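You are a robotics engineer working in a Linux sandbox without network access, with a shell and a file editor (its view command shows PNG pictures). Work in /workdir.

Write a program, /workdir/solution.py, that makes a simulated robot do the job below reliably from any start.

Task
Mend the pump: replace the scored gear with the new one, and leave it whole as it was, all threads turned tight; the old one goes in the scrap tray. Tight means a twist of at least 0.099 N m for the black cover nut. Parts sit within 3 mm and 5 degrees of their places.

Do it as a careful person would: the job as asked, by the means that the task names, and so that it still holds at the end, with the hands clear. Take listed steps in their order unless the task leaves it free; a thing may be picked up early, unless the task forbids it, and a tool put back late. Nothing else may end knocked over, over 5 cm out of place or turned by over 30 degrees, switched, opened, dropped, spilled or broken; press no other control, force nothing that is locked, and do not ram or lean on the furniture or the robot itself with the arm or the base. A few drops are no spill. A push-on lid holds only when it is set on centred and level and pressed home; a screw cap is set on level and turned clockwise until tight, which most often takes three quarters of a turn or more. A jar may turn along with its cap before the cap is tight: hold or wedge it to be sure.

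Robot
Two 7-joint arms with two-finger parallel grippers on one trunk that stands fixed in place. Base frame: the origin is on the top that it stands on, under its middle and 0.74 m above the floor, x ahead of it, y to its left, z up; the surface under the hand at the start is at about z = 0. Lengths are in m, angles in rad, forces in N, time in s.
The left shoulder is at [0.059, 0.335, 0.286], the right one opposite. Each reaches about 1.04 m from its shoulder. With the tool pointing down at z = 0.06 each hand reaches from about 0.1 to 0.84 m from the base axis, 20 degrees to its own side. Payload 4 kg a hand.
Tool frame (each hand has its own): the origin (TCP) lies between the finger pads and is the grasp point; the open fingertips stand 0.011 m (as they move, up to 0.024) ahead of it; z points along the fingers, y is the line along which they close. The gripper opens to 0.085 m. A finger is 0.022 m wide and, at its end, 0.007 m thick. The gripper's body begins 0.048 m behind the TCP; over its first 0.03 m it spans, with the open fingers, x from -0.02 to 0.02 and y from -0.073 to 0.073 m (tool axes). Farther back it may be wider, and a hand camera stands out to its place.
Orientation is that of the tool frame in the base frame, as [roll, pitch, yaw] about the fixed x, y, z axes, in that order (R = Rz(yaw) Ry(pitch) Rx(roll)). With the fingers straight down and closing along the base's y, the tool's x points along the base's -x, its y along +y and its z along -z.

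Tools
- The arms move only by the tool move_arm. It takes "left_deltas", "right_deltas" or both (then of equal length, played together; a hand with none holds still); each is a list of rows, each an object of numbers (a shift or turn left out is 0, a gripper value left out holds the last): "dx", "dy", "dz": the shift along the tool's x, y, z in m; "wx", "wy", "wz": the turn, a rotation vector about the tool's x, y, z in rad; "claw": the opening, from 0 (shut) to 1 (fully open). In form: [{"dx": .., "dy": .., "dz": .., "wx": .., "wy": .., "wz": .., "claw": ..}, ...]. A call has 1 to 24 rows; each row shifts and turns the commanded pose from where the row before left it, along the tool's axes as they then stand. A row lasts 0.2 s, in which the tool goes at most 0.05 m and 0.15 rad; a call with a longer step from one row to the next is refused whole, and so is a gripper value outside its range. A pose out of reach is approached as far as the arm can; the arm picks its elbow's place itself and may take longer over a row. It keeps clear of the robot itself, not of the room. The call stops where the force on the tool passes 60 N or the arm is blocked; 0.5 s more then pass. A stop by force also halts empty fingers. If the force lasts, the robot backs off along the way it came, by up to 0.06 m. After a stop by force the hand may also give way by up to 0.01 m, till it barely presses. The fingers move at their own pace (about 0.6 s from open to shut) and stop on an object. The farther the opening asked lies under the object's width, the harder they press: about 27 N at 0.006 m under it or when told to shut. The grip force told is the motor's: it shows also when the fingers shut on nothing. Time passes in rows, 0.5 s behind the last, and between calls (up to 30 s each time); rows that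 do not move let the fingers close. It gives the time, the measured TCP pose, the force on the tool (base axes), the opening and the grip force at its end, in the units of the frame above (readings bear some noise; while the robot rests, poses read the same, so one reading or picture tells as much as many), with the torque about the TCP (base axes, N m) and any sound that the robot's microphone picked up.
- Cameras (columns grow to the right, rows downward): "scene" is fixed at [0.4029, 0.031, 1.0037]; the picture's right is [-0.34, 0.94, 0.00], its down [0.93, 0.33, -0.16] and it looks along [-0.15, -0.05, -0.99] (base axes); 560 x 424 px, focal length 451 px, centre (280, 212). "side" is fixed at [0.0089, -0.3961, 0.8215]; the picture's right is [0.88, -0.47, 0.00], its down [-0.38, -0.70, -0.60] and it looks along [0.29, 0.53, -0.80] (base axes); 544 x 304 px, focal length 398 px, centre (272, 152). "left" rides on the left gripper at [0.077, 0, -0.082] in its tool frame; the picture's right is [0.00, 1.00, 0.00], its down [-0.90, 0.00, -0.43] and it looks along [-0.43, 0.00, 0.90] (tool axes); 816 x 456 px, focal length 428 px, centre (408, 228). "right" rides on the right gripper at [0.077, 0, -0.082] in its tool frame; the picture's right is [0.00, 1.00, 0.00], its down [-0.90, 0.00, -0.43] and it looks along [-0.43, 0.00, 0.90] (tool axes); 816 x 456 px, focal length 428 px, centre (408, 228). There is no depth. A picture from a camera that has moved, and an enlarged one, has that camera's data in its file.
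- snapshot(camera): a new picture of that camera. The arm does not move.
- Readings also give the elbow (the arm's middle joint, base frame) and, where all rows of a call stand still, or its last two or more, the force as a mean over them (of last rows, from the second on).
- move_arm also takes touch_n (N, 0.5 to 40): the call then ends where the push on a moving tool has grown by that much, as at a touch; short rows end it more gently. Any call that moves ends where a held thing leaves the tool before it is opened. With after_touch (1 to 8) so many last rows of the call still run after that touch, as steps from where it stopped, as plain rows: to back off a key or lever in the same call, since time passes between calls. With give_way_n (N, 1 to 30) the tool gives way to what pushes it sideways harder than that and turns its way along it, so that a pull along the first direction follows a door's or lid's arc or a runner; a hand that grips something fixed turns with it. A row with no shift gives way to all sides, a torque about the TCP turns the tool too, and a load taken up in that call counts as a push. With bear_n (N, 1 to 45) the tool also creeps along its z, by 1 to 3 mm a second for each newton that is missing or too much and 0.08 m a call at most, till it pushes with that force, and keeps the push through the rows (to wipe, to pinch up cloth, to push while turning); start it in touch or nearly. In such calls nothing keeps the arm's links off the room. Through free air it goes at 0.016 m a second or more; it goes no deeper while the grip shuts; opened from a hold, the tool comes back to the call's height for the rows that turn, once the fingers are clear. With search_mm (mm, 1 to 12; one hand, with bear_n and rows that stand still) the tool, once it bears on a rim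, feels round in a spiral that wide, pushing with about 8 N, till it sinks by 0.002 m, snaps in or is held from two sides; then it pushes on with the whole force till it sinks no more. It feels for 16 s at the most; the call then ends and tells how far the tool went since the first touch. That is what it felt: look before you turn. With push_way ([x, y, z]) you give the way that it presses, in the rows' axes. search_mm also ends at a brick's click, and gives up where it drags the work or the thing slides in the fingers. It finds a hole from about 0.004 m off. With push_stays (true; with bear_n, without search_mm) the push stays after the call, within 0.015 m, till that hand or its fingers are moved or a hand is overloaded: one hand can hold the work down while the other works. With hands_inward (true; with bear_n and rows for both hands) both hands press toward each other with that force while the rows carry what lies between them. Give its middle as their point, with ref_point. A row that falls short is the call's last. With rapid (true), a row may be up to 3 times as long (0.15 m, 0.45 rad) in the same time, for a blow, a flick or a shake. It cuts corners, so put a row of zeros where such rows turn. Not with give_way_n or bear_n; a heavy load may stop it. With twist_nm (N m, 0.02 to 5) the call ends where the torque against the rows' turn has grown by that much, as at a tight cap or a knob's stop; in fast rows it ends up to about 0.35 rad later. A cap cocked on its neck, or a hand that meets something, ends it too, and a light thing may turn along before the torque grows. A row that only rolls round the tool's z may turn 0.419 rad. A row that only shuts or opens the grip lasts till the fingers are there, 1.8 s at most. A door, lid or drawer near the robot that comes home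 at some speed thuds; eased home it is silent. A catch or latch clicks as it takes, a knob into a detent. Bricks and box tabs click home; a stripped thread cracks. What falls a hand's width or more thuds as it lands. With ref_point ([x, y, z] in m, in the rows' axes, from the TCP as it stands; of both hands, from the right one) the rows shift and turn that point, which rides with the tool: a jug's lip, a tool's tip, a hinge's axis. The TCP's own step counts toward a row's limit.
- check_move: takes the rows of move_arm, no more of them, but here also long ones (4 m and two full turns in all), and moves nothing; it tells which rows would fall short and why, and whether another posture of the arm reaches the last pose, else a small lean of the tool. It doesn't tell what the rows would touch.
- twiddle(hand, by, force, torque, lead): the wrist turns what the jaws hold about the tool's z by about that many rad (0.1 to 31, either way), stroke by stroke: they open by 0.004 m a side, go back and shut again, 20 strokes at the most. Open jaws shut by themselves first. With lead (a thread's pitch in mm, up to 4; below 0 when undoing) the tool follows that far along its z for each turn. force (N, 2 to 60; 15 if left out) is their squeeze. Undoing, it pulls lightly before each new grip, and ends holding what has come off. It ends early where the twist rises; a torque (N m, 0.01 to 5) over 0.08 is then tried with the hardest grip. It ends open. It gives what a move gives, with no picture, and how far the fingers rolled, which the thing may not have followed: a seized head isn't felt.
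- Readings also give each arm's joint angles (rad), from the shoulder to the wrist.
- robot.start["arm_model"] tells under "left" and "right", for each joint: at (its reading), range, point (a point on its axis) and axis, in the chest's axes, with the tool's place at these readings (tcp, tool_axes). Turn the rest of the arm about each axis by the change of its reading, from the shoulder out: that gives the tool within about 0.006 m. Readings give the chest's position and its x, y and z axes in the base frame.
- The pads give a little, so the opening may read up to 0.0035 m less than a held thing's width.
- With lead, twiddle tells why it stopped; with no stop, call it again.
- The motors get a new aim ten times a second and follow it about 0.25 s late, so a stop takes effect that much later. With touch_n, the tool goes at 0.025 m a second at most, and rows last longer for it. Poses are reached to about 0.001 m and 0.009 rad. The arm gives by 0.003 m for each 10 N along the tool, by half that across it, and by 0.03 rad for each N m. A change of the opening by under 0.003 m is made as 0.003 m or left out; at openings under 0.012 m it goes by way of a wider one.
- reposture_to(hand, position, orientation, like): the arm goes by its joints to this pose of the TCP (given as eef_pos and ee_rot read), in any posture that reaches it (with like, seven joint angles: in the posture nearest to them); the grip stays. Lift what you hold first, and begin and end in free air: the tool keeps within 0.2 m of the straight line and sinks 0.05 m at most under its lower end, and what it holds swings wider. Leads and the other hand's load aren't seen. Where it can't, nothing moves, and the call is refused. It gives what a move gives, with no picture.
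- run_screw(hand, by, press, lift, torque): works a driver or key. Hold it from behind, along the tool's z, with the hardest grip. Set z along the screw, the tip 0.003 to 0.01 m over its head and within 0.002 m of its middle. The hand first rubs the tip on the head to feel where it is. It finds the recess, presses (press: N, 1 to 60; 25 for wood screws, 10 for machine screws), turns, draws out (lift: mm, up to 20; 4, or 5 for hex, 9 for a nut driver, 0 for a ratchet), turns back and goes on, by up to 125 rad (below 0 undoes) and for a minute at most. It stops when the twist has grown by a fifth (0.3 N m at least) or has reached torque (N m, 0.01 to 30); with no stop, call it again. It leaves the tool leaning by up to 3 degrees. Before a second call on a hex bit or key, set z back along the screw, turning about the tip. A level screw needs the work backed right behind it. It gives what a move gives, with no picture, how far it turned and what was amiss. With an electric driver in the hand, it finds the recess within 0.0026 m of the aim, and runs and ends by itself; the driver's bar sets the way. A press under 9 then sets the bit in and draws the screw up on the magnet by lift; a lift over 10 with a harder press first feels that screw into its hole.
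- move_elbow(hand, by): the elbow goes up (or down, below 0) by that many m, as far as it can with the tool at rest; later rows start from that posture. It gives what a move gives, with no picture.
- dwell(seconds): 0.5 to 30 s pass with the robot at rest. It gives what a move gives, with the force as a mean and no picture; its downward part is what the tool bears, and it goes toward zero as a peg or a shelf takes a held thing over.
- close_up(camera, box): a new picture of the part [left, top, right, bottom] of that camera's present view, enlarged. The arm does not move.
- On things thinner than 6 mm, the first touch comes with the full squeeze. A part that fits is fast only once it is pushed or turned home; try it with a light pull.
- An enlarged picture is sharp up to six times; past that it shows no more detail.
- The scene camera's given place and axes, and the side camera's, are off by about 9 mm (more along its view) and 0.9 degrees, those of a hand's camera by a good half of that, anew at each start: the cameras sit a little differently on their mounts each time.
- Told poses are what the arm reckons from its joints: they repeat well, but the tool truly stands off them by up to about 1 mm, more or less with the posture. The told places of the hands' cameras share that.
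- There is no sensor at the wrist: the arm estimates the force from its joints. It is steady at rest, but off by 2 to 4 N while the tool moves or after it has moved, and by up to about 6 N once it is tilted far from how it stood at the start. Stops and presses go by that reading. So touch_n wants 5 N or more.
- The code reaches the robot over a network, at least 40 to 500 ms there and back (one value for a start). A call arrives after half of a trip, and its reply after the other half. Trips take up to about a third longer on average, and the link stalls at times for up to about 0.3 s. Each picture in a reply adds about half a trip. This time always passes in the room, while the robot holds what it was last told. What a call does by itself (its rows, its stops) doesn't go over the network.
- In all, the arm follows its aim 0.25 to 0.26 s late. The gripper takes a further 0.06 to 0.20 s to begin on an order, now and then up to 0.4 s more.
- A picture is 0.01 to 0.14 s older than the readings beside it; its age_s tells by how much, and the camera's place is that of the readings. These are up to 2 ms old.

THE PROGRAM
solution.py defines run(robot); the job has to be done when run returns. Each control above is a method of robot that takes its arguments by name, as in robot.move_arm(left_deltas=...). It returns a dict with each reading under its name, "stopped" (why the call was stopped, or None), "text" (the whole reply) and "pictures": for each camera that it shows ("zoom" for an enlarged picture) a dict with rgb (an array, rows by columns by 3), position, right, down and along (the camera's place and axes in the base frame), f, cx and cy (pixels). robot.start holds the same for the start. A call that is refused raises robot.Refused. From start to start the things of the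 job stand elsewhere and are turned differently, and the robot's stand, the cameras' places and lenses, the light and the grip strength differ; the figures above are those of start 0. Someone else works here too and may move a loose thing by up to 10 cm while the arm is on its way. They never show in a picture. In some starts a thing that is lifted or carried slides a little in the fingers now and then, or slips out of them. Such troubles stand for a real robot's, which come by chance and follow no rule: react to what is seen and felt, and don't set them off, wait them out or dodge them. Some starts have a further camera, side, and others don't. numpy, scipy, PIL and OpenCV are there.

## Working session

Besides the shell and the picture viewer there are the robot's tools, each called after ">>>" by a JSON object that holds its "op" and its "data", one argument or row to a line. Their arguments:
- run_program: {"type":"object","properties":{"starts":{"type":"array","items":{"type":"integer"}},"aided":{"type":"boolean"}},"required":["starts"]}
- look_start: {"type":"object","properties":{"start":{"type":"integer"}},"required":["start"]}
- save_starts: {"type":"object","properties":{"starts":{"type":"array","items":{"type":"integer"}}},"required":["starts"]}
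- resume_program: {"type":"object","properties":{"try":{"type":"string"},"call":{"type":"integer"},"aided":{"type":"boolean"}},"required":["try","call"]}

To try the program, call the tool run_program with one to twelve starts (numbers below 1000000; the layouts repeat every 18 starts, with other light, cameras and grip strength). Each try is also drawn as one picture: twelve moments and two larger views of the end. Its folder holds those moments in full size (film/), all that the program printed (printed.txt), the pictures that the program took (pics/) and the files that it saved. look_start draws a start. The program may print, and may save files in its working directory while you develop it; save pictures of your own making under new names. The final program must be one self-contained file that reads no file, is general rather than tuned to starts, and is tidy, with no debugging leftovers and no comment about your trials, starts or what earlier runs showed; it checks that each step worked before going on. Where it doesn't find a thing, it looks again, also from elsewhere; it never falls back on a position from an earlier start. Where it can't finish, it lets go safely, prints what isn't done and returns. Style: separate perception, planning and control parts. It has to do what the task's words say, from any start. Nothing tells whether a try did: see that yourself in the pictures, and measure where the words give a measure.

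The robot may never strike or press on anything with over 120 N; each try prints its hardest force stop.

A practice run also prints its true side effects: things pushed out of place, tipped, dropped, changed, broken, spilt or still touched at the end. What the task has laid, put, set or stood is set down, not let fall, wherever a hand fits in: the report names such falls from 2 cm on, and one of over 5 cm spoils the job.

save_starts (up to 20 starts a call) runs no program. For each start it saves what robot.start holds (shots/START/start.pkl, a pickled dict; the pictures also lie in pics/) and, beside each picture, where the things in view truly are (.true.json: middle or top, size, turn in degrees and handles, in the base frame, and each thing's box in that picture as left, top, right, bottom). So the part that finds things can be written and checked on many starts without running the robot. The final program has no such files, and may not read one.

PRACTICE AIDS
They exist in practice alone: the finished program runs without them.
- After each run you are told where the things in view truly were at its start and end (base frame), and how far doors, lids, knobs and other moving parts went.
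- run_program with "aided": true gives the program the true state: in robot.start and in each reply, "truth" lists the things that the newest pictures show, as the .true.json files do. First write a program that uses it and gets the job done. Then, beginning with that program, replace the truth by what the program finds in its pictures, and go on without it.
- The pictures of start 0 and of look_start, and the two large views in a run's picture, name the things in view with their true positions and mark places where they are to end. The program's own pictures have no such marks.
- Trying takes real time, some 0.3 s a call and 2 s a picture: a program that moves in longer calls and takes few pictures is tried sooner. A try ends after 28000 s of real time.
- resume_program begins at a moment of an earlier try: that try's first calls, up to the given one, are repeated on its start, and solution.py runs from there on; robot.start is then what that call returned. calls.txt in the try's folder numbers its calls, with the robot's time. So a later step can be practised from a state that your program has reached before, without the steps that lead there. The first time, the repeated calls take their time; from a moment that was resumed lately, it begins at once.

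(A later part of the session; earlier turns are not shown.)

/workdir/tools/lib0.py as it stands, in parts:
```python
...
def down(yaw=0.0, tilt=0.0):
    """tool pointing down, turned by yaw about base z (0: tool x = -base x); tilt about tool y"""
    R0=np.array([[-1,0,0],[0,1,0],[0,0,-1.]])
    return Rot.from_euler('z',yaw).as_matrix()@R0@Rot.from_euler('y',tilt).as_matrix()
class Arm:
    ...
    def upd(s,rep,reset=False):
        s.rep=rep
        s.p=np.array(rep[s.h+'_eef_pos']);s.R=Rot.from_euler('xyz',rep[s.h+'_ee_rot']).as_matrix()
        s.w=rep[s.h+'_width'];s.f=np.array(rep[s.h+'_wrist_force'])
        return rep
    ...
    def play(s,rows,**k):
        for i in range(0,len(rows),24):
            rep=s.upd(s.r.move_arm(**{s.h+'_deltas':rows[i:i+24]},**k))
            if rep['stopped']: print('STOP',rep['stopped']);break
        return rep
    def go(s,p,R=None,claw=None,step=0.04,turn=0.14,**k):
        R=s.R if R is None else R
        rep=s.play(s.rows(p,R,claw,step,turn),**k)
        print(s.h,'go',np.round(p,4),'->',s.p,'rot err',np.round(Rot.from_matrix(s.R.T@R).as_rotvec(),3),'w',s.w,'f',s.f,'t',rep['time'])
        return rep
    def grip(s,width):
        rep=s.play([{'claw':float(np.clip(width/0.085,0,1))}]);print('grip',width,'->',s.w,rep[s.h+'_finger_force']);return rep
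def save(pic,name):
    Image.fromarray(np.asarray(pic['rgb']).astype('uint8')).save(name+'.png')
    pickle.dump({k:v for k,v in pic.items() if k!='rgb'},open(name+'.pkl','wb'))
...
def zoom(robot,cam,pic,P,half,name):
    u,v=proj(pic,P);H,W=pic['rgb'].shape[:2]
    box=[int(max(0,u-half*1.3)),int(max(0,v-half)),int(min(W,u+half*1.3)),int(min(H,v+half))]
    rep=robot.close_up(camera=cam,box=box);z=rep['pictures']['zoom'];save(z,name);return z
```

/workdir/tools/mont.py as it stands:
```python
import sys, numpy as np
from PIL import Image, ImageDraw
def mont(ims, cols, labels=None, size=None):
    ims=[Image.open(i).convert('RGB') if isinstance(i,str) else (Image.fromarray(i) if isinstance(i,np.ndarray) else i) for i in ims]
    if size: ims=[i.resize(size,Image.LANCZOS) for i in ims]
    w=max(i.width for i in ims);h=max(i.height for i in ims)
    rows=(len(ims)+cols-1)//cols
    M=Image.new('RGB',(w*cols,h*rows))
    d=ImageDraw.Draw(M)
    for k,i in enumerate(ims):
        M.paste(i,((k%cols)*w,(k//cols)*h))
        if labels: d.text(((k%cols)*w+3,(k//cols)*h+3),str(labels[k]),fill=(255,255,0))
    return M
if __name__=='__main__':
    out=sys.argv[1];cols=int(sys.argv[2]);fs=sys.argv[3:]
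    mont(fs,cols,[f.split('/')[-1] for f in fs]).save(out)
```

>>> {"op": "run_program", "data": {
  "starts": [0],
  "aided": true
}}

```text
start 0: the program ran to its end; ended at 21 s after 24 calls; force stops 0; side effects: none; picture: runs/002_start0/film.png
truly, at the start (base frame, m): drive gear middle [0.294, 0.031, 0.075], turned -72.0 degrees; new gear middle [0.22, 0.214, 0.037], turned 87.0 degrees; gear cover middle [0.294, 0.056, 0.082], turned -90.0 degrees; black cover nut middle [0.294, 0.103, 0.082], turned -90.0 degrees; black cover nut middle [0.256, 0.009, 0.082], turned -90.0 degrees; black cover nut middle [0.332, 0.009, 0.082], turned -90.0 degrees; scrap tray top [0.339, -0.168, 0.004], turned -79.0 degrees; gear pump leaflet middle [0.599, 0.107, 0.133], turned -90.0 degrees; gear board middle [0.296, 0.245, 0.007], turned -90.0 degrees; gear pump body middle [0.294, 0.052, 0.051], turned -90.0 degrees; scrap tray middle [0.339, -0.168, 0.015], turned -79.0 degrees; oil pump board middle [0.294, 0.052, 0.011], turned -90.0 degrees; blue work t-shirt middle [0.264, -0.423, 0.039], its own corners (two of the hem, then the upper outer ends) [[0.145, -0.367, 0.002], [0.22, -0.399, 0.002], [0.245, -0.489, 0.001], [0.197, -0.295, 0.001]], the middle of its top edge [0.384, -0.445, 0.002], 14% lying open; folded work t-shirt middle [0.516, 0.504, 0.029], turned -89.0 degrees; folded work t-shirt middle [0.508, 0.503, 0.009], turned -91.0 degrees
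truly, at the end (base frame, m): drive gear middle [0.294, 0.031, 0.075], turned -72.0 degrees; new gear middle [0.22, 0.214, 0.037], turned 87.0 degrees; gear cover middle [0.294, 0.056, 0.082], turned -90.0 degrees; black cover nut middle [0.294, 0.103, 0.082], turned -90.0 degrees; black cover nut middle [0.256, 0.009, 0.082], turned -90.0 degrees; black cover nut middle [0.332, 0.009, 0.082], turned -90.0 degrees; scrap tray top [0.339, -0.168, 0.004], turned -79.0 degrees; gear board middle [0.296, 0.245, 0.007], turned -90.0 degrees; gear pump body middle [0.294, 0.052, 0.051], turned -90.0 degrees; oil pump board middle [0.294, 0.052, 0.011], turned -90.0 degrees; scrap tray middle [0.339, -0.168, 0.015], turned -79.0 degrees; blue work t-shirt middle [0.264, -0.423, 0.039], its own corners (two of the hem, then the upper outer ends) [[0.145, -0.367, 0.002], [0.22, -0.399, 0.002], [0.245, -0.489, 0.001], [0.197, -0.295, 0.001]], the middle of its top edge [0.384, -0.445, 0.002], 14% lying open; gear pump leaflet middle [0.599, 0.107, 0.133], turned -90.0 degrees; folded work t-shirt middle [0.508, 0.503, 0.009], turned -91.0 degrees; folded work t-shirt middle [0.516, 0.504, 0.029], turned -89.0 degrees
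left go [0.36 0.11 0.36] -> [0.3603 0.1103 0.36  ] rot err [ 0.004 -0.001 -0.005] w 0.0853 f [-0.5  1.9  0.5] t 2.0
time: 2.0
left_eef_pos: [0.3603, 0.1103, 0.36]
left_ee_rot: [3.136, 0.349, 3.136]
left_wrist_force: [-0.5, 1.9, 0.5]
left_wrist_torque: [-0.38, -0.08, -0.16]
left_width: 0.0853
left_finger_force: 0.1
left_joint angles: [0.003, -0.024, -0.806, 1.765, 0.257, 1.162, 2.258]
left_elbow: [0.0451, 0.337, 0.7059]
right_eef_pos: [0.4141, -0.2004, 0.3442]
right_ee_rot: [3.141, 0.0, 3.14]
right_wrist_force: [0.0, 0.0, -0.1]
right_wrist_torque: [0.03, -0.01, 0.0]
right_width: 0.0853
right_finger_force: 0.0
right_joint angles: [-0.466, 0.318, -1.103, 1.541, 0.284, 1.457, 2.491]
right_elbow: [0.1691, -0.395, 0.687]
left joints allow a turn about the tool's z of: [0.698, -5.236]
chest position: [-0.0, -0.0, 0.2857]
chest axes: [[1.0, 0.0, 0.0], [0.0, 1.0, 0.0], [0.0, 0.0, 1.0]]
[]
left go [0.42 0.11 0.33] -> [0.4194 0.1104 0.3298] rot err [-0.003  0.002  0.002] w 0.0853 f [-1.7 -0.4  2.5] t 4.2
left go [0.4  0.11 0.3 ] -> [0.4    0.1089 0.3002] rot err [ 0.002 -0.004  0.001] w 0.0853 f [-1.6  0.   1.3] t 6.2
2.53 times; it has an f, cx and cy of its own {'position': array([0.2926, 0.1099, 0.3318]), 'right': array([-0.0024,  1.    , -0.    ]), 'down': array([0.5491, 0.0013, 0.8358]), 'along': array([ 0.8358,  0.0021, -0.5491]), 'f': 1085.6, 'cx': 17.9, 'cy': 197.6, 'age_s': 0.016} (456, 816, 3)
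left go [0.27  0.052 0.18 ] -> [0.2696 0.0521 0.1794] rot err [-0.     0.002  0.001] w 0.0853 f [ 0.2 -0.8 -1.2] t 10.1
left go [0.2   0.052 0.15 ] -> [0.2006 0.0518 0.1511] rot err [ 0.    -0.001  0.003] w 0.0853 f [-2.2  1.1  1.7] t 13.3
left go [0.2   0.214 0.16 ] -> [0.2007 0.2136 0.1593] rot err [0.001 0.004 0.001] w 0.0853 f [-1.1 -0.3  1.8] t 16.8
left go [0.2   0.214 0.11 ] -> [0.2002 0.2137 0.1314] rot err [ 0.    -0.004 -0.002] w 0.0853 f [-0.4 -1.6  0.6] t 18.1
left go [0.15  0.214 0.1  ] -> [0.2001 0.2138 0.1315] rot err [ 0.003 -0.495 -0.004] w 0.0853 f [-1.8 -0.6  0.3] t 20.2
```

```bash
cd /workdir; ls runs/002_start0 runs/002_start0/*/; cat runs/002_start0/calls.txt | tail -12; cd runs/002_start0; python3 ../../tools/mont.py ../../view/a.png 2 leafz0.png leafz1.png leafz2.png leafz3.png; python3 ../../tools/mont.py ../../view/b.png 2 pump.png pumpz.png nutz.png pump2z.png gearz.png gear2z.png
```

```text
runs/002_start0:
calls.txt
film
film.png
gear.pkl
gear.png
gear2.pkl
gear2.png
gear2z.pkl
gear2z.png
gearz.pkl
gearz.png
leaf.pkl
leaf.png
leaf2.pkl
leaf2.png
leaf3.pkl
leaf3.png
leafz0.pkl
leafz0.png
leafz1.pkl
leafz1.png
leafz2.pkl
leafz2.png
leafz3.pkl
leafz3.png
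nutz.pkl
nutz.png
pics
printed.txt
pump.pkl
pump.png
pump2.pkl
pump2.png
pump2z.pkl
pump2z.png
pumpz.pkl
pumpz.png
solution.py

runs/002_start0/film/:
00_0s.png
01_0s.png
02_6s.png
03_6s.png
04_6s.png
05_11s.png
06_11s.png
07_17s.png
08_17s.png
09_17s.png
10_21s.png
11_21s.png

runs/002_start0/pics/:
000_left.json
000_left.png
000_right.json
000_right.png
000_scene.json
000_scene.png
000_side.json
000_side.png
002_left.json
002_left.png
004_left.json
004_left.png
007_left.json
007_left.png
008_zoom.json
008_zoom.png
009_zoom.json
009_zoom.png
010_zoom.json
010_zoom.png
011_zoom.json
011_zoom.png
013_left.json
013_left.png
014_zoom.json
014_zoom.png
015_zoom.json
015_zoom.png
018_left.json
018_left.png
019_zoom.json
019_zoom.png
023_left.json
023_left.png
024_zoom.json
024_zoom.png
026_left.json
026_left.png
027_zoom.json
027_zoom.png
13 10.8 s close_up
14 11.2 s close_up
15 13.3 s move_arm
16 13.5 s snapshot
17 13.9 s close_up
18 16.8 s move_arm
19 18.1 s move_arm
20 18.3 s snapshot
21 18.7 s close_up
22 20.2 s move_arm
23 20.3 s snapshot
24 20.8 s close_up
```

View /workdir/view/a.png

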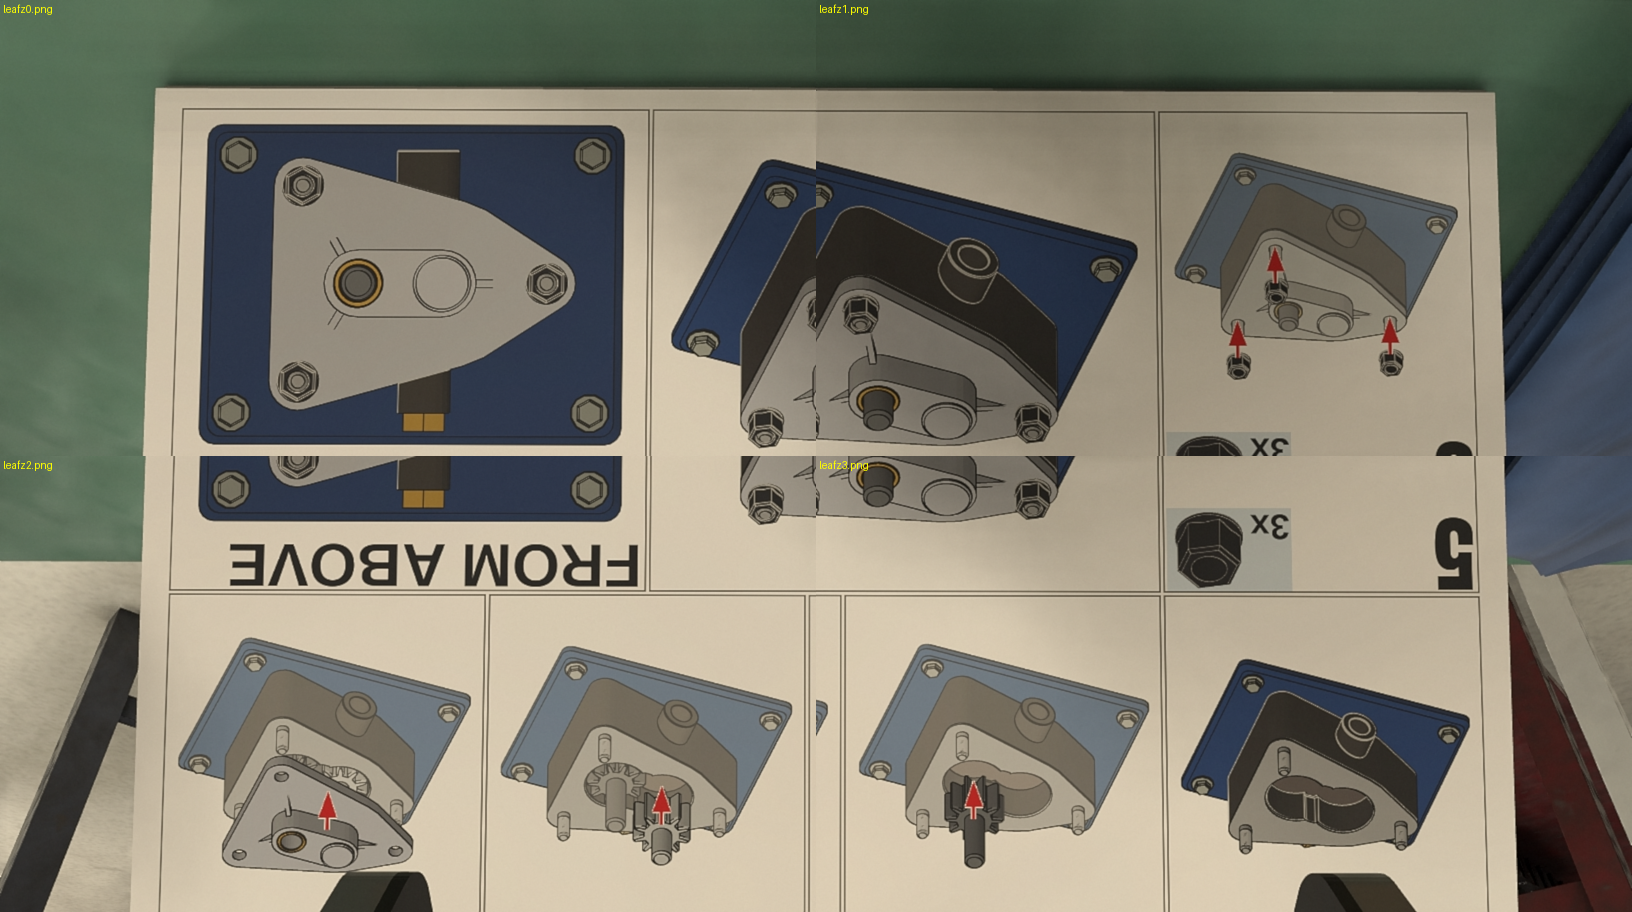

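View /workdir/view/b.png

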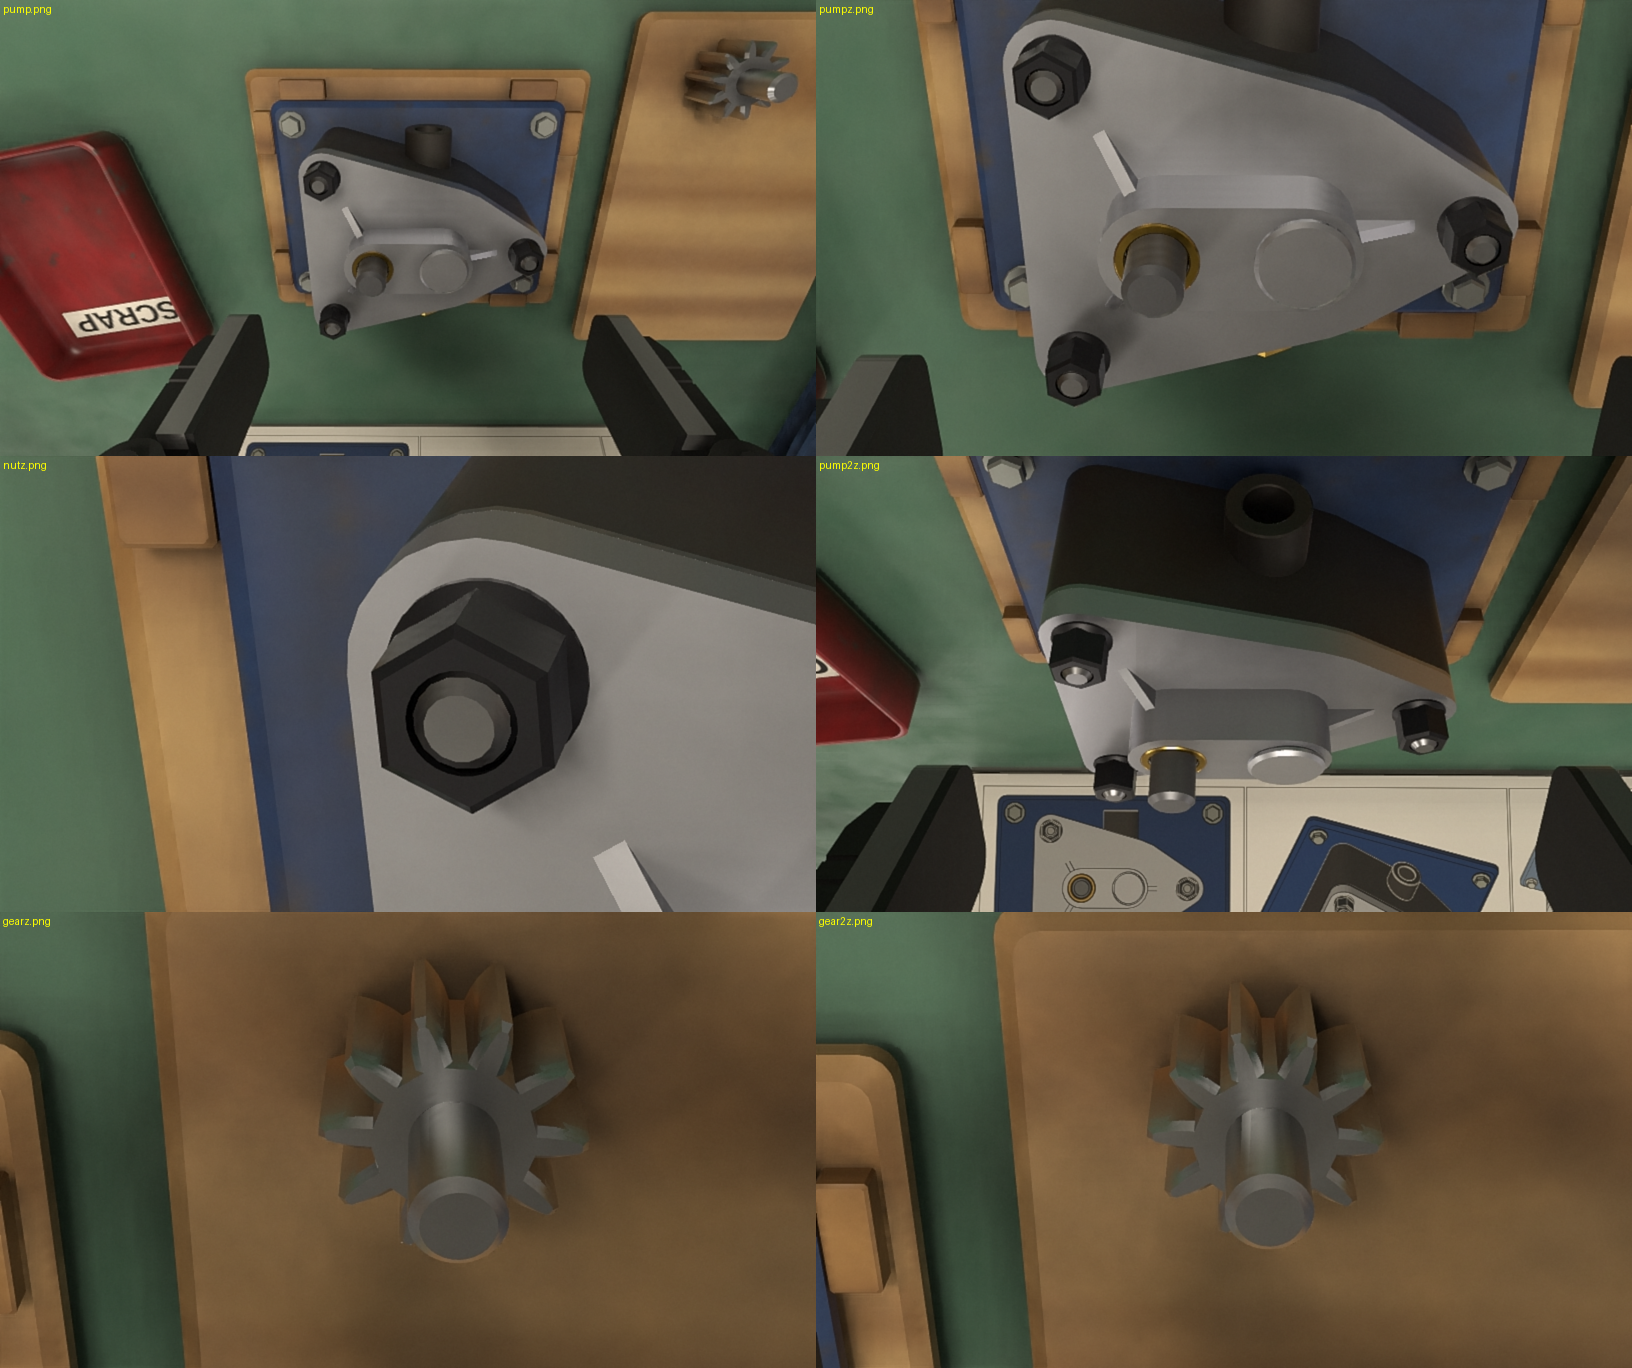

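```bash
cd /workdir
cat tools/lib0.py > solution.py; cat >> solution.py <<'E'
def look(robot,name,P,half,cam='left'):
    pic=robot.snapshot(camera=cam)['pictures'][cam];save(pic,name)
    return zoom(robot,cam,pic,P,half,name+'z')
def run(robot):
    L=Arm(robot,'left');Rr=Arm(robot,'right')
    N=np.array([0.294,0.103,0.082])
    L.go([0.294,0.103,0.16],down(0),claw=0.03/0.085)
    L.go([0.294,0.103,0.12],down(0))
    look(robot,'a',N,60)
    L.go([0.294,0.103,0.1025],down(0),touch_n=8)
    look(robot,'b',N,60)
    L.grip(0.0)
    look(robot,'c',N,60)
    for i in range(3):
        rep=L.upd(robot.twiddle(hand='left',by=-31,lead=-1.25,force=15,torque=0.5))
        print(rep['text']);print(rep['stopped'],[k for k in rep])
        look(robot,f'd{i}',N,60)
        if L.w<0.017: break
    L.go(L.p+[0,0,0.02])
    look(robot,'e',N,60)
E
```

```text
(no output)
```

>>> {"op": "run_program", "data": {
  "starts": [0],
  "aided": true
}}

```text
start 0: the program ran to its end; ended at 226 s after 22 calls; force stops 0; side effects: cover nut is still touched; picture: runs/003_start0/film.png
truly, at the start (base frame, m): drive gear middle [0.294, 0.031, 0.075], turned -72.0 degrees; new gear middle [0.22, 0.214, 0.037], turned 87.0 degrees; gear cover middle [0.294, 0.056, 0.082], turned -90.0 degrees; black cover nut middle [0.294, 0.103, 0.082], turned -90.0 degrees; black cover nut middle [0.256, 0.009, 0.082], turned -90.0 degrees; black cover nut middle [0.332, 0.009, 0.082], turned -90.0 degrees; scrap tray top [0.339, -0.168, 0.004], turned -79.0 degrees; gear pump leaflet middle [0.599, 0.107, 0.133], turned -90.0 degrees; gear board middle [0.296, 0.245, 0.007], turned -90.0 degrees; gear pump body middle [0.294, 0.052, 0.051], turned -90.0 degrees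; scrap tray middle [0.339, -0.168, 0.015], turned -79.0 degrees; oil pump board middle [0.294, 0.052, 0.011], turned -90.0 degrees; blue work t-shirt middle [0.264, -0.423, 0.039], its own corners (two of the hem, then the upper outer ends) [[0.145, -0.367, 0.002], [0.22, -0.399, 0.002], [0.245, -0.489, 0.001], [0.197, -0.295, 0.001]], the middle of its top edge [0.384, -0.445, 0.002], 14% lying open; folded work t-shirt middle [0.516, 0.504, 0.029], turned -89.0 degrees; folded work t-shirt middle [0.508, 0.503, 0.009], turned -91.0 degrees
truly, at the end (base frame, m): drive gear middle [0.294, 0.031, 0.075], turned -72.0 degrees; new gear middle [0.22, 0.214, 0.037], turned 87.0 degrees; gear cover middle [0.294, 0.056, 0.082], turned -90.0 degrees; black cover nut middle [0.294, 0.104, 0.115], turned 95.0 degrees; black cover nut middle [0.256, 0.009, 0.082], turned -90.0 degrees; black cover nut middle [0.332, 0.009, 0.082], turned -90.0 degrees; scrap tray top [0.339, -0.168, 0.004], turned -79.0 degrees; gear pump body middle [0.294, 0.052, 0.051], turned -90.0 degrees; oil pump board middle [0.294, 0.052, 0.011], turned -90.0 degrees; gear board middle [0.296, 0.245, 0.007], turned -90.0 degrees; gear pump leaflet middle [0.599, 0.107, 0.133], turned -90.0 degrees; scrap tray middle [0.339, -0.168, 0.015], turned -79.0 degrees; blue work t-shirt middle [0.264, -0.423, 0.039], its own corners (two of the hem, then the upper outer ends) [[0.145, -0.367, 0.002], [0.22, -0.399, 0.002], [0.245, -0.489, 0.001], [0.197, -0.295, 0.001]], the middle of its top edge [0.384, -0.445, 0.002], 14% lying open
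orce: [-1.24, 1.67, 0.16]
left_wrist_torque: [-0.29, -0.24, -0.05]
left_width: 0.0212
left_finger_force: 0.0
left_joint angles: [1.665, 0.665, 1.316, 2.211, -0.841, 0.927, -3.056]
left_elbow: [0.0449, 0.066, 0.6128]
right_eef_pos: [0.4141, -0.2004, 0.3442]
right_ee_rot: [3.141, 0.0, 3.14]
right_wrist_force: [-0.1, -0.3, -0.1]
right_mean force: [-0.15, -0.27, -0.2]
right_wrist_torque: [0.05, -0.03, -0.02]
right_width: 0.0853
right_finger_force: 0.1
right_joint angles: [-0.466, 0.318, -1.103, 1.541, 0.284, 1.457, 2.491]
right_elbow: [0.1691, -0.395, 0.687]
chest position: [-0.0, -0.0, 0.2857]
chest axes: [[1.0, 0.0, 0.0], [0.0, 1.0, 0.0], [0.0, 0.0, 1.0]]
fingers rolled: -13.09
strokes: 5
None ['stopped', 'text', 'time', 'left_eef_pos', 'left_ee_rot', 'left_wrist_force', 'left_mean force', 'left_wrist_torque', 'left_width', 'left_finger_force', 'left_joint angles', 'left_elbow', 'right_eef_pos', 'right_ee_rot', 'right_wrist_force', 'right_mean force', 'right_wrist_torque', 'right_width', 'right_finger_force', 'right_joint angles', 'right_elbow', 'chest position', 'chest axes', 'fingers rolled', 'strokes', 'truth', 'pictures']
time: 222.9
left_eef_pos: [0.294, 0.1035, 0.1209]
left_ee_rot: [-3.135, 0.011, -3.054]
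left_wrist_force: [-1.5, -0.3, 1.9]
left_wrist_torque: [-0.06, -0.09, -0.02]
left_width: 0.0128
left_finger_force: 26.5
left_joint angles: [1.71, 0.714, 1.426, 2.21, -0.876, 1.007, -2.998]
left_elbow: [0.032, 0.051, 0.6]
right_eef_pos: [0.4141, -0.2004, 0.3442]
right_ee_rot: [3.141, 0.0, 3.14]
right_wrist_force: [-0.2, -0.4, -0.1]
right_wrist_torque: [0.08, -0.05, 0.0]
right_width: 0.0853
right_finger_force: 0.1
right_joint angles: [-0.466, 0.318, -1.103, 1.541, 0.284, 1.457, 2.491]
right_elbow: [0.1691, -0.395, 0.687]
chest position: [-0.0, -0.0, 0.2857]
chest axes: [[1.0, 0.0, 0.0], [0.0, 1.0, 0.0], [0.0, 0.0, 1.0]]
fingers rolled: -12.566
strokes: 5
stopped: it has come off its thread and is still held
it has come off its thread and is still held ['stopped', 'text', 'time', 'left_eef_pos', 'left_ee_rot', 'left_wrist_force', 'left_wrist_torque', 'left_width', 'left_finger_force', 'left_joint angles', 'left_elbow', 'right_eef_pos', 'right_ee_rot', 'right_wrist_force', 'right_wrist_torque', 'right_width', 'right_finger_force', 'right_joint angles', 'right_elbow', 'chest position', 'chest axes', 'fingers rolled', 'strokes', 'truth', 'pictures']
left go [0.294  0.1035 0.1409] -> [0.2945 0.1038 0.1411] rot err [0. 0. 0.] w 0.0128 f [1.5 0.2 0.5] t 224.7
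```

```bash
ls /workdir/runs
```

```text
002_start0
003_start0
```

```bash
cd /workdir/runs/003_start0; cat calls.txt; grep -E "^(left go|grip|time|left_eef|left_ee_rot|left_width|left_joint|fingers|strokes|stopped|left_wrist_t)" printed.txt;  python3 ../../tools/mont.py ../../view/a.png 2 az.png bz.png cz.png d0z.png d1z.png ez.png
```

```text
1 2.0 s move_arm
2 2.9 s move_arm
3 3.0 s snapshot
4 3.5 s close_up
5 5.3 s move_arm
6 5.4 s snapshot
7 5.9 s close_up
8 7.3 s move_arm
9 7.4 s snapshot
10 7.9 s close_up
11 86.6 s twiddle
12 86.8 s snapshot
13 87.3 s close_up
14 156.7 s twiddle
15 156.9 s snapshot
16 157.4 s close_up
17 222.9 s twiddle
18 223.1 s snapshot
19 223.6 s close_up
20 224.7 s move_arm
21 224.9 s snapshot
22 225.3 s close_up
left go [0.294 0.103 0.16 ] -> [0.2932 0.1035 0.1597] rot err [ 0.002 -0.003  0.001] w 0.0299 f [-1.3 -1.7  0.3] t 2.0
left go [0.294 0.103 0.12 ] -> [0.2947 0.1025 0.12  ] rot err [ 0.    -0.005  0.002] w 0.0299 f [-1.4 -0.9  0.2] t 2.9
left go [0.294  0.103  0.1025] -> [0.2945 0.1029 0.1096] rot err [0.002 0.005 0.   ] w 0.0299 f [-2.  -0.6  3.8] t 5.3
grip 0.0 -> 0.0128 27.1
time: 86.6
left_eef_pos: [0.2943, 0.1032, 0.1108]
left_ee_rot: [3.141, 0.007, 2.721]
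left_wrist_torque: [0.4, -0.15, 0.1]
left_width: 0.0191
left_joint angles: [1.396, 0.442, 0.829, 2.208, -0.518, 0.686, -2.923]
fingers rolled: -14.853
strokes: 7
time: 156.7
left_eef_pos: [0.2949, 0.1032, 0.1127]
left_ee_rot: [-3.14, 0.007, -3.052]
left_wrist_torque: [-0.29, -0.24, -0.05]
left_width: 0.0212
left_joint angles: [1.665, 0.665, 1.316, 2.211, -0.841, 0.927, -3.056]
fingers rolled: -13.09
strokes: 5
time: 222.9
left_eef_pos: [0.294, 0.1035, 0.1209]
left_ee_rot: [-3.135, 0.011, -3.054]
left_wrist_torque: [-0.06, -0.09, -0.02]
left_width: 0.0128
left_joint angles: [1.71, 0.714, 1.426, 2.21, -0.876, 1.007, -2.998]
fingers rolled: -12.566
strokes: 5
stopped: it has come off its thread and is still held
left go [0.294  0.1035 0.1409] -> [0.2945 0.1038 0.1411] rot err [0. 0. 0.] w 0.0128 f [1.5 0.2 0.5] t 224.7
```

View /workdir/view/a.png

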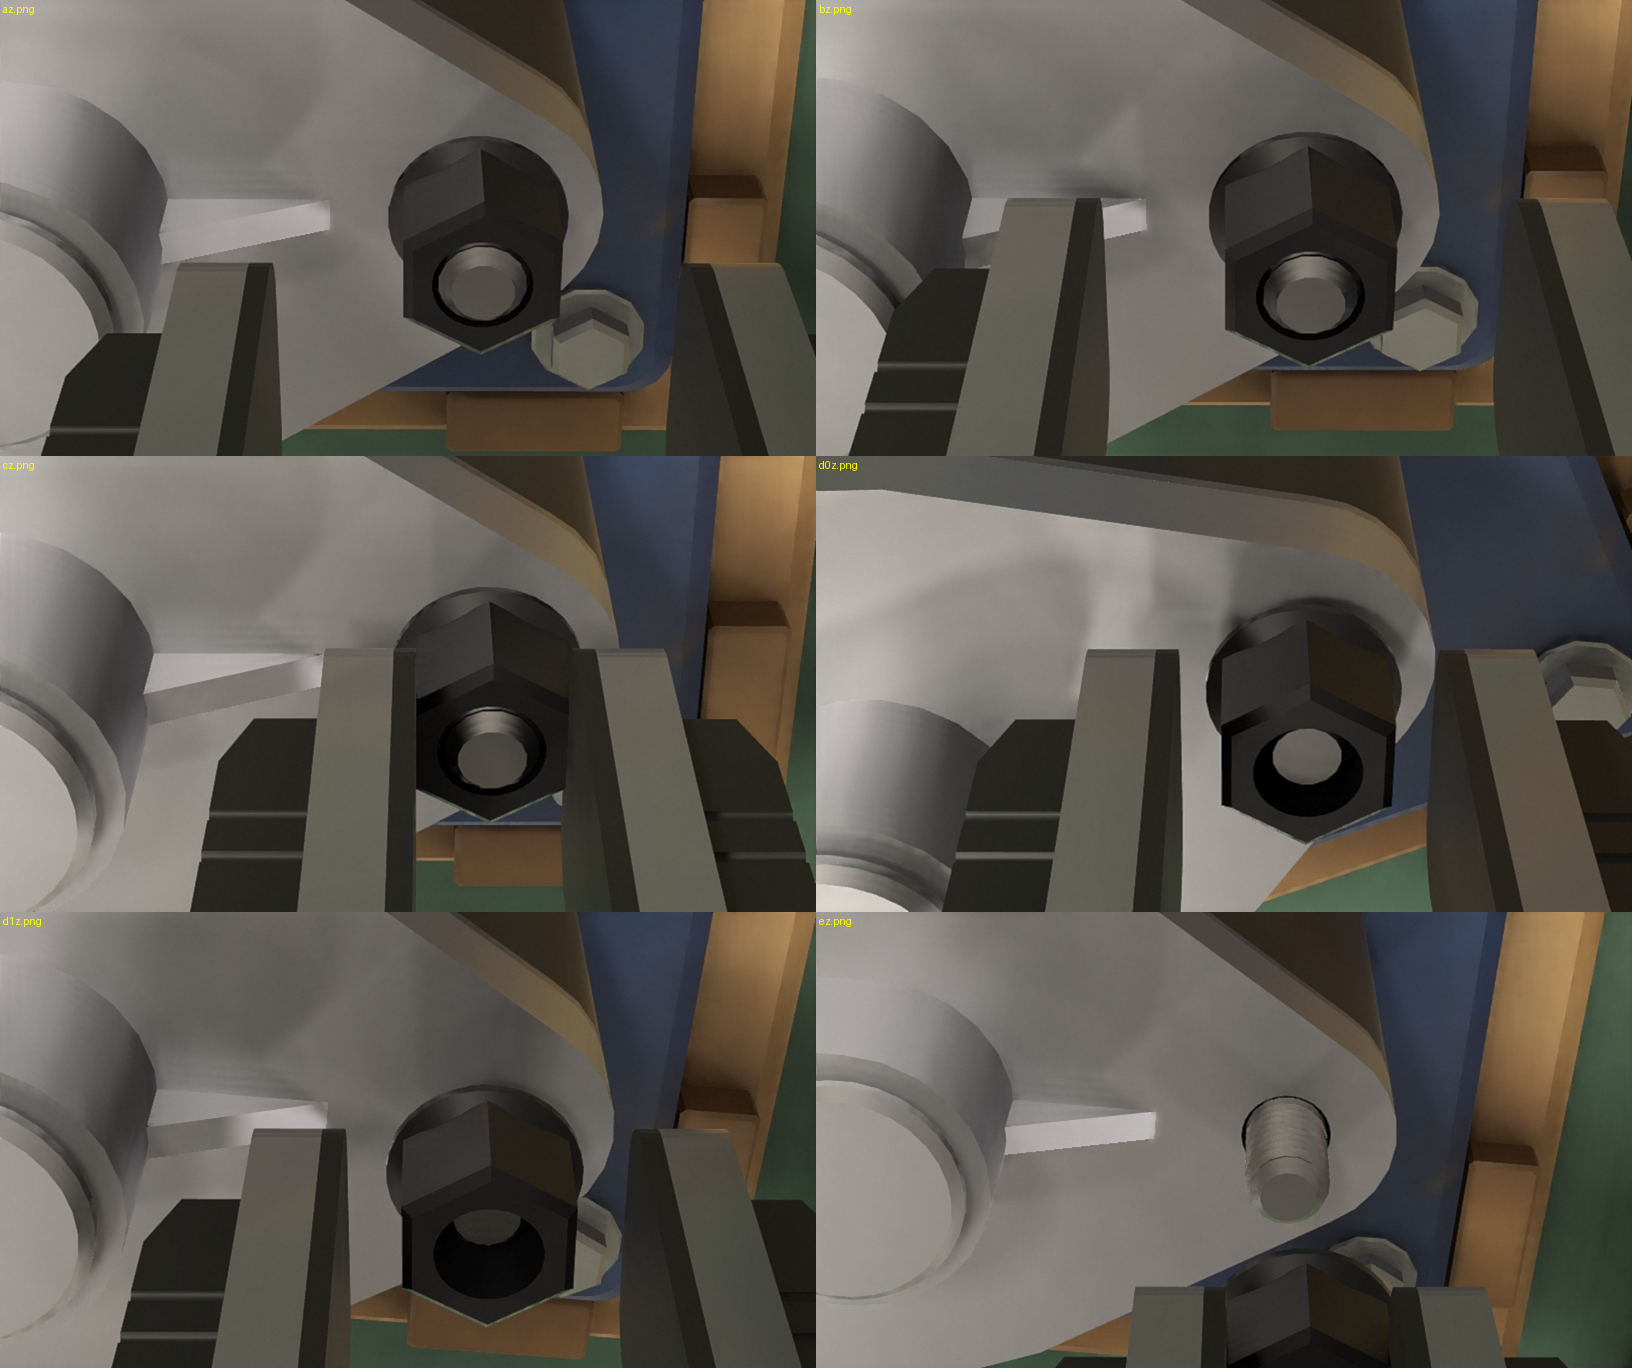

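```bash
cd /workdir; grep STOP runs/003_start0/printed.txt; cat >> tools/lib0.py <<'E'
def look(robot,name,P,half,cam='left'):
    pic=robot.snapshot(camera=cam)['pictures'][cam];save(pic,name)
    return zoom(robot,cam,pic,P,half,name+'z')
def things(rep,name):
    T=rep['truth']
    if isinstance(T,dict): T=T.get('things',T)
    return [t for t in T if t['name']==name and 'centre' in t]
def st(A,tag=''):
    r=A.rep;h=A.h
    print(tag,'t',r['time'],'p',A.p,'rot',r[h+'_ee_rot'],'w',A.w,'ff',r[h+'_finger_force'],'F',A.f,'T',r[h+'_wrist_torque'],'q',r[h+'_joint angles'],r['stopped'] or '')
E
cat tools/lib0.py > solution.py; cat >> solution.py <<'E'
def run(robot):
    L=Arm(robot,'left')
    C=np.array(things(robot.start,'gear pump body')[0]['centre']);C[2]=0
    N=C+[0,0.051,0.082]
    L.go(N+[0,0,0.07],down(0),claw=0.020/0.085)
    L.go(N+[0,0,0.035],down(0))
    for yaw in (0,0.5,1.05,1.57):
        L.go(N+[0,0,0.033],down(yaw))
        L.go(N+[0,0,0.010],down(yaw),touch_n=6,step=0.002);st(L,'probe')
        L.go(N+[0,0,0.033],down(yaw))
    q7=L.rep['left_joint angles'][6]
    print(L.rep['text'])
    L.go(N+[0,0,0.033],down(0))
    q7=L.rep['left_joint angles'][6]
    k=math.floor((2.95-q7)/(math.pi/3));yaw0=-k*math.pi/3
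    L.go(N+[0,0,0.033],down(yaw0));st(L)
    L.go(N+[0,0,0.025],down(yaw0));st(L)
    for i in range(3):
        L.grip(0.0);st(L,'shut')
        a=5*math.pi/3
        if i==0: L.play([{'wz':-a/13}]*13)
        else: L.play([{'wz':-a/13,'dz':-0.00104/13}]*13,rapid=True)
        st(L,'turned')
        L.grip(0.020);st(L,'open')
        L.play([{'wz':a/13}]*13);st(L,'back')
        look(robot,f'a{i}',N,60)
        print(things(L.rep,'black cover nut'))
E
```

```text
STOP stopped in row 1 (left hand): the force on the tool changed by as much as was asked; the commanded pose now lies on the row's line, as far along as the tool got
```

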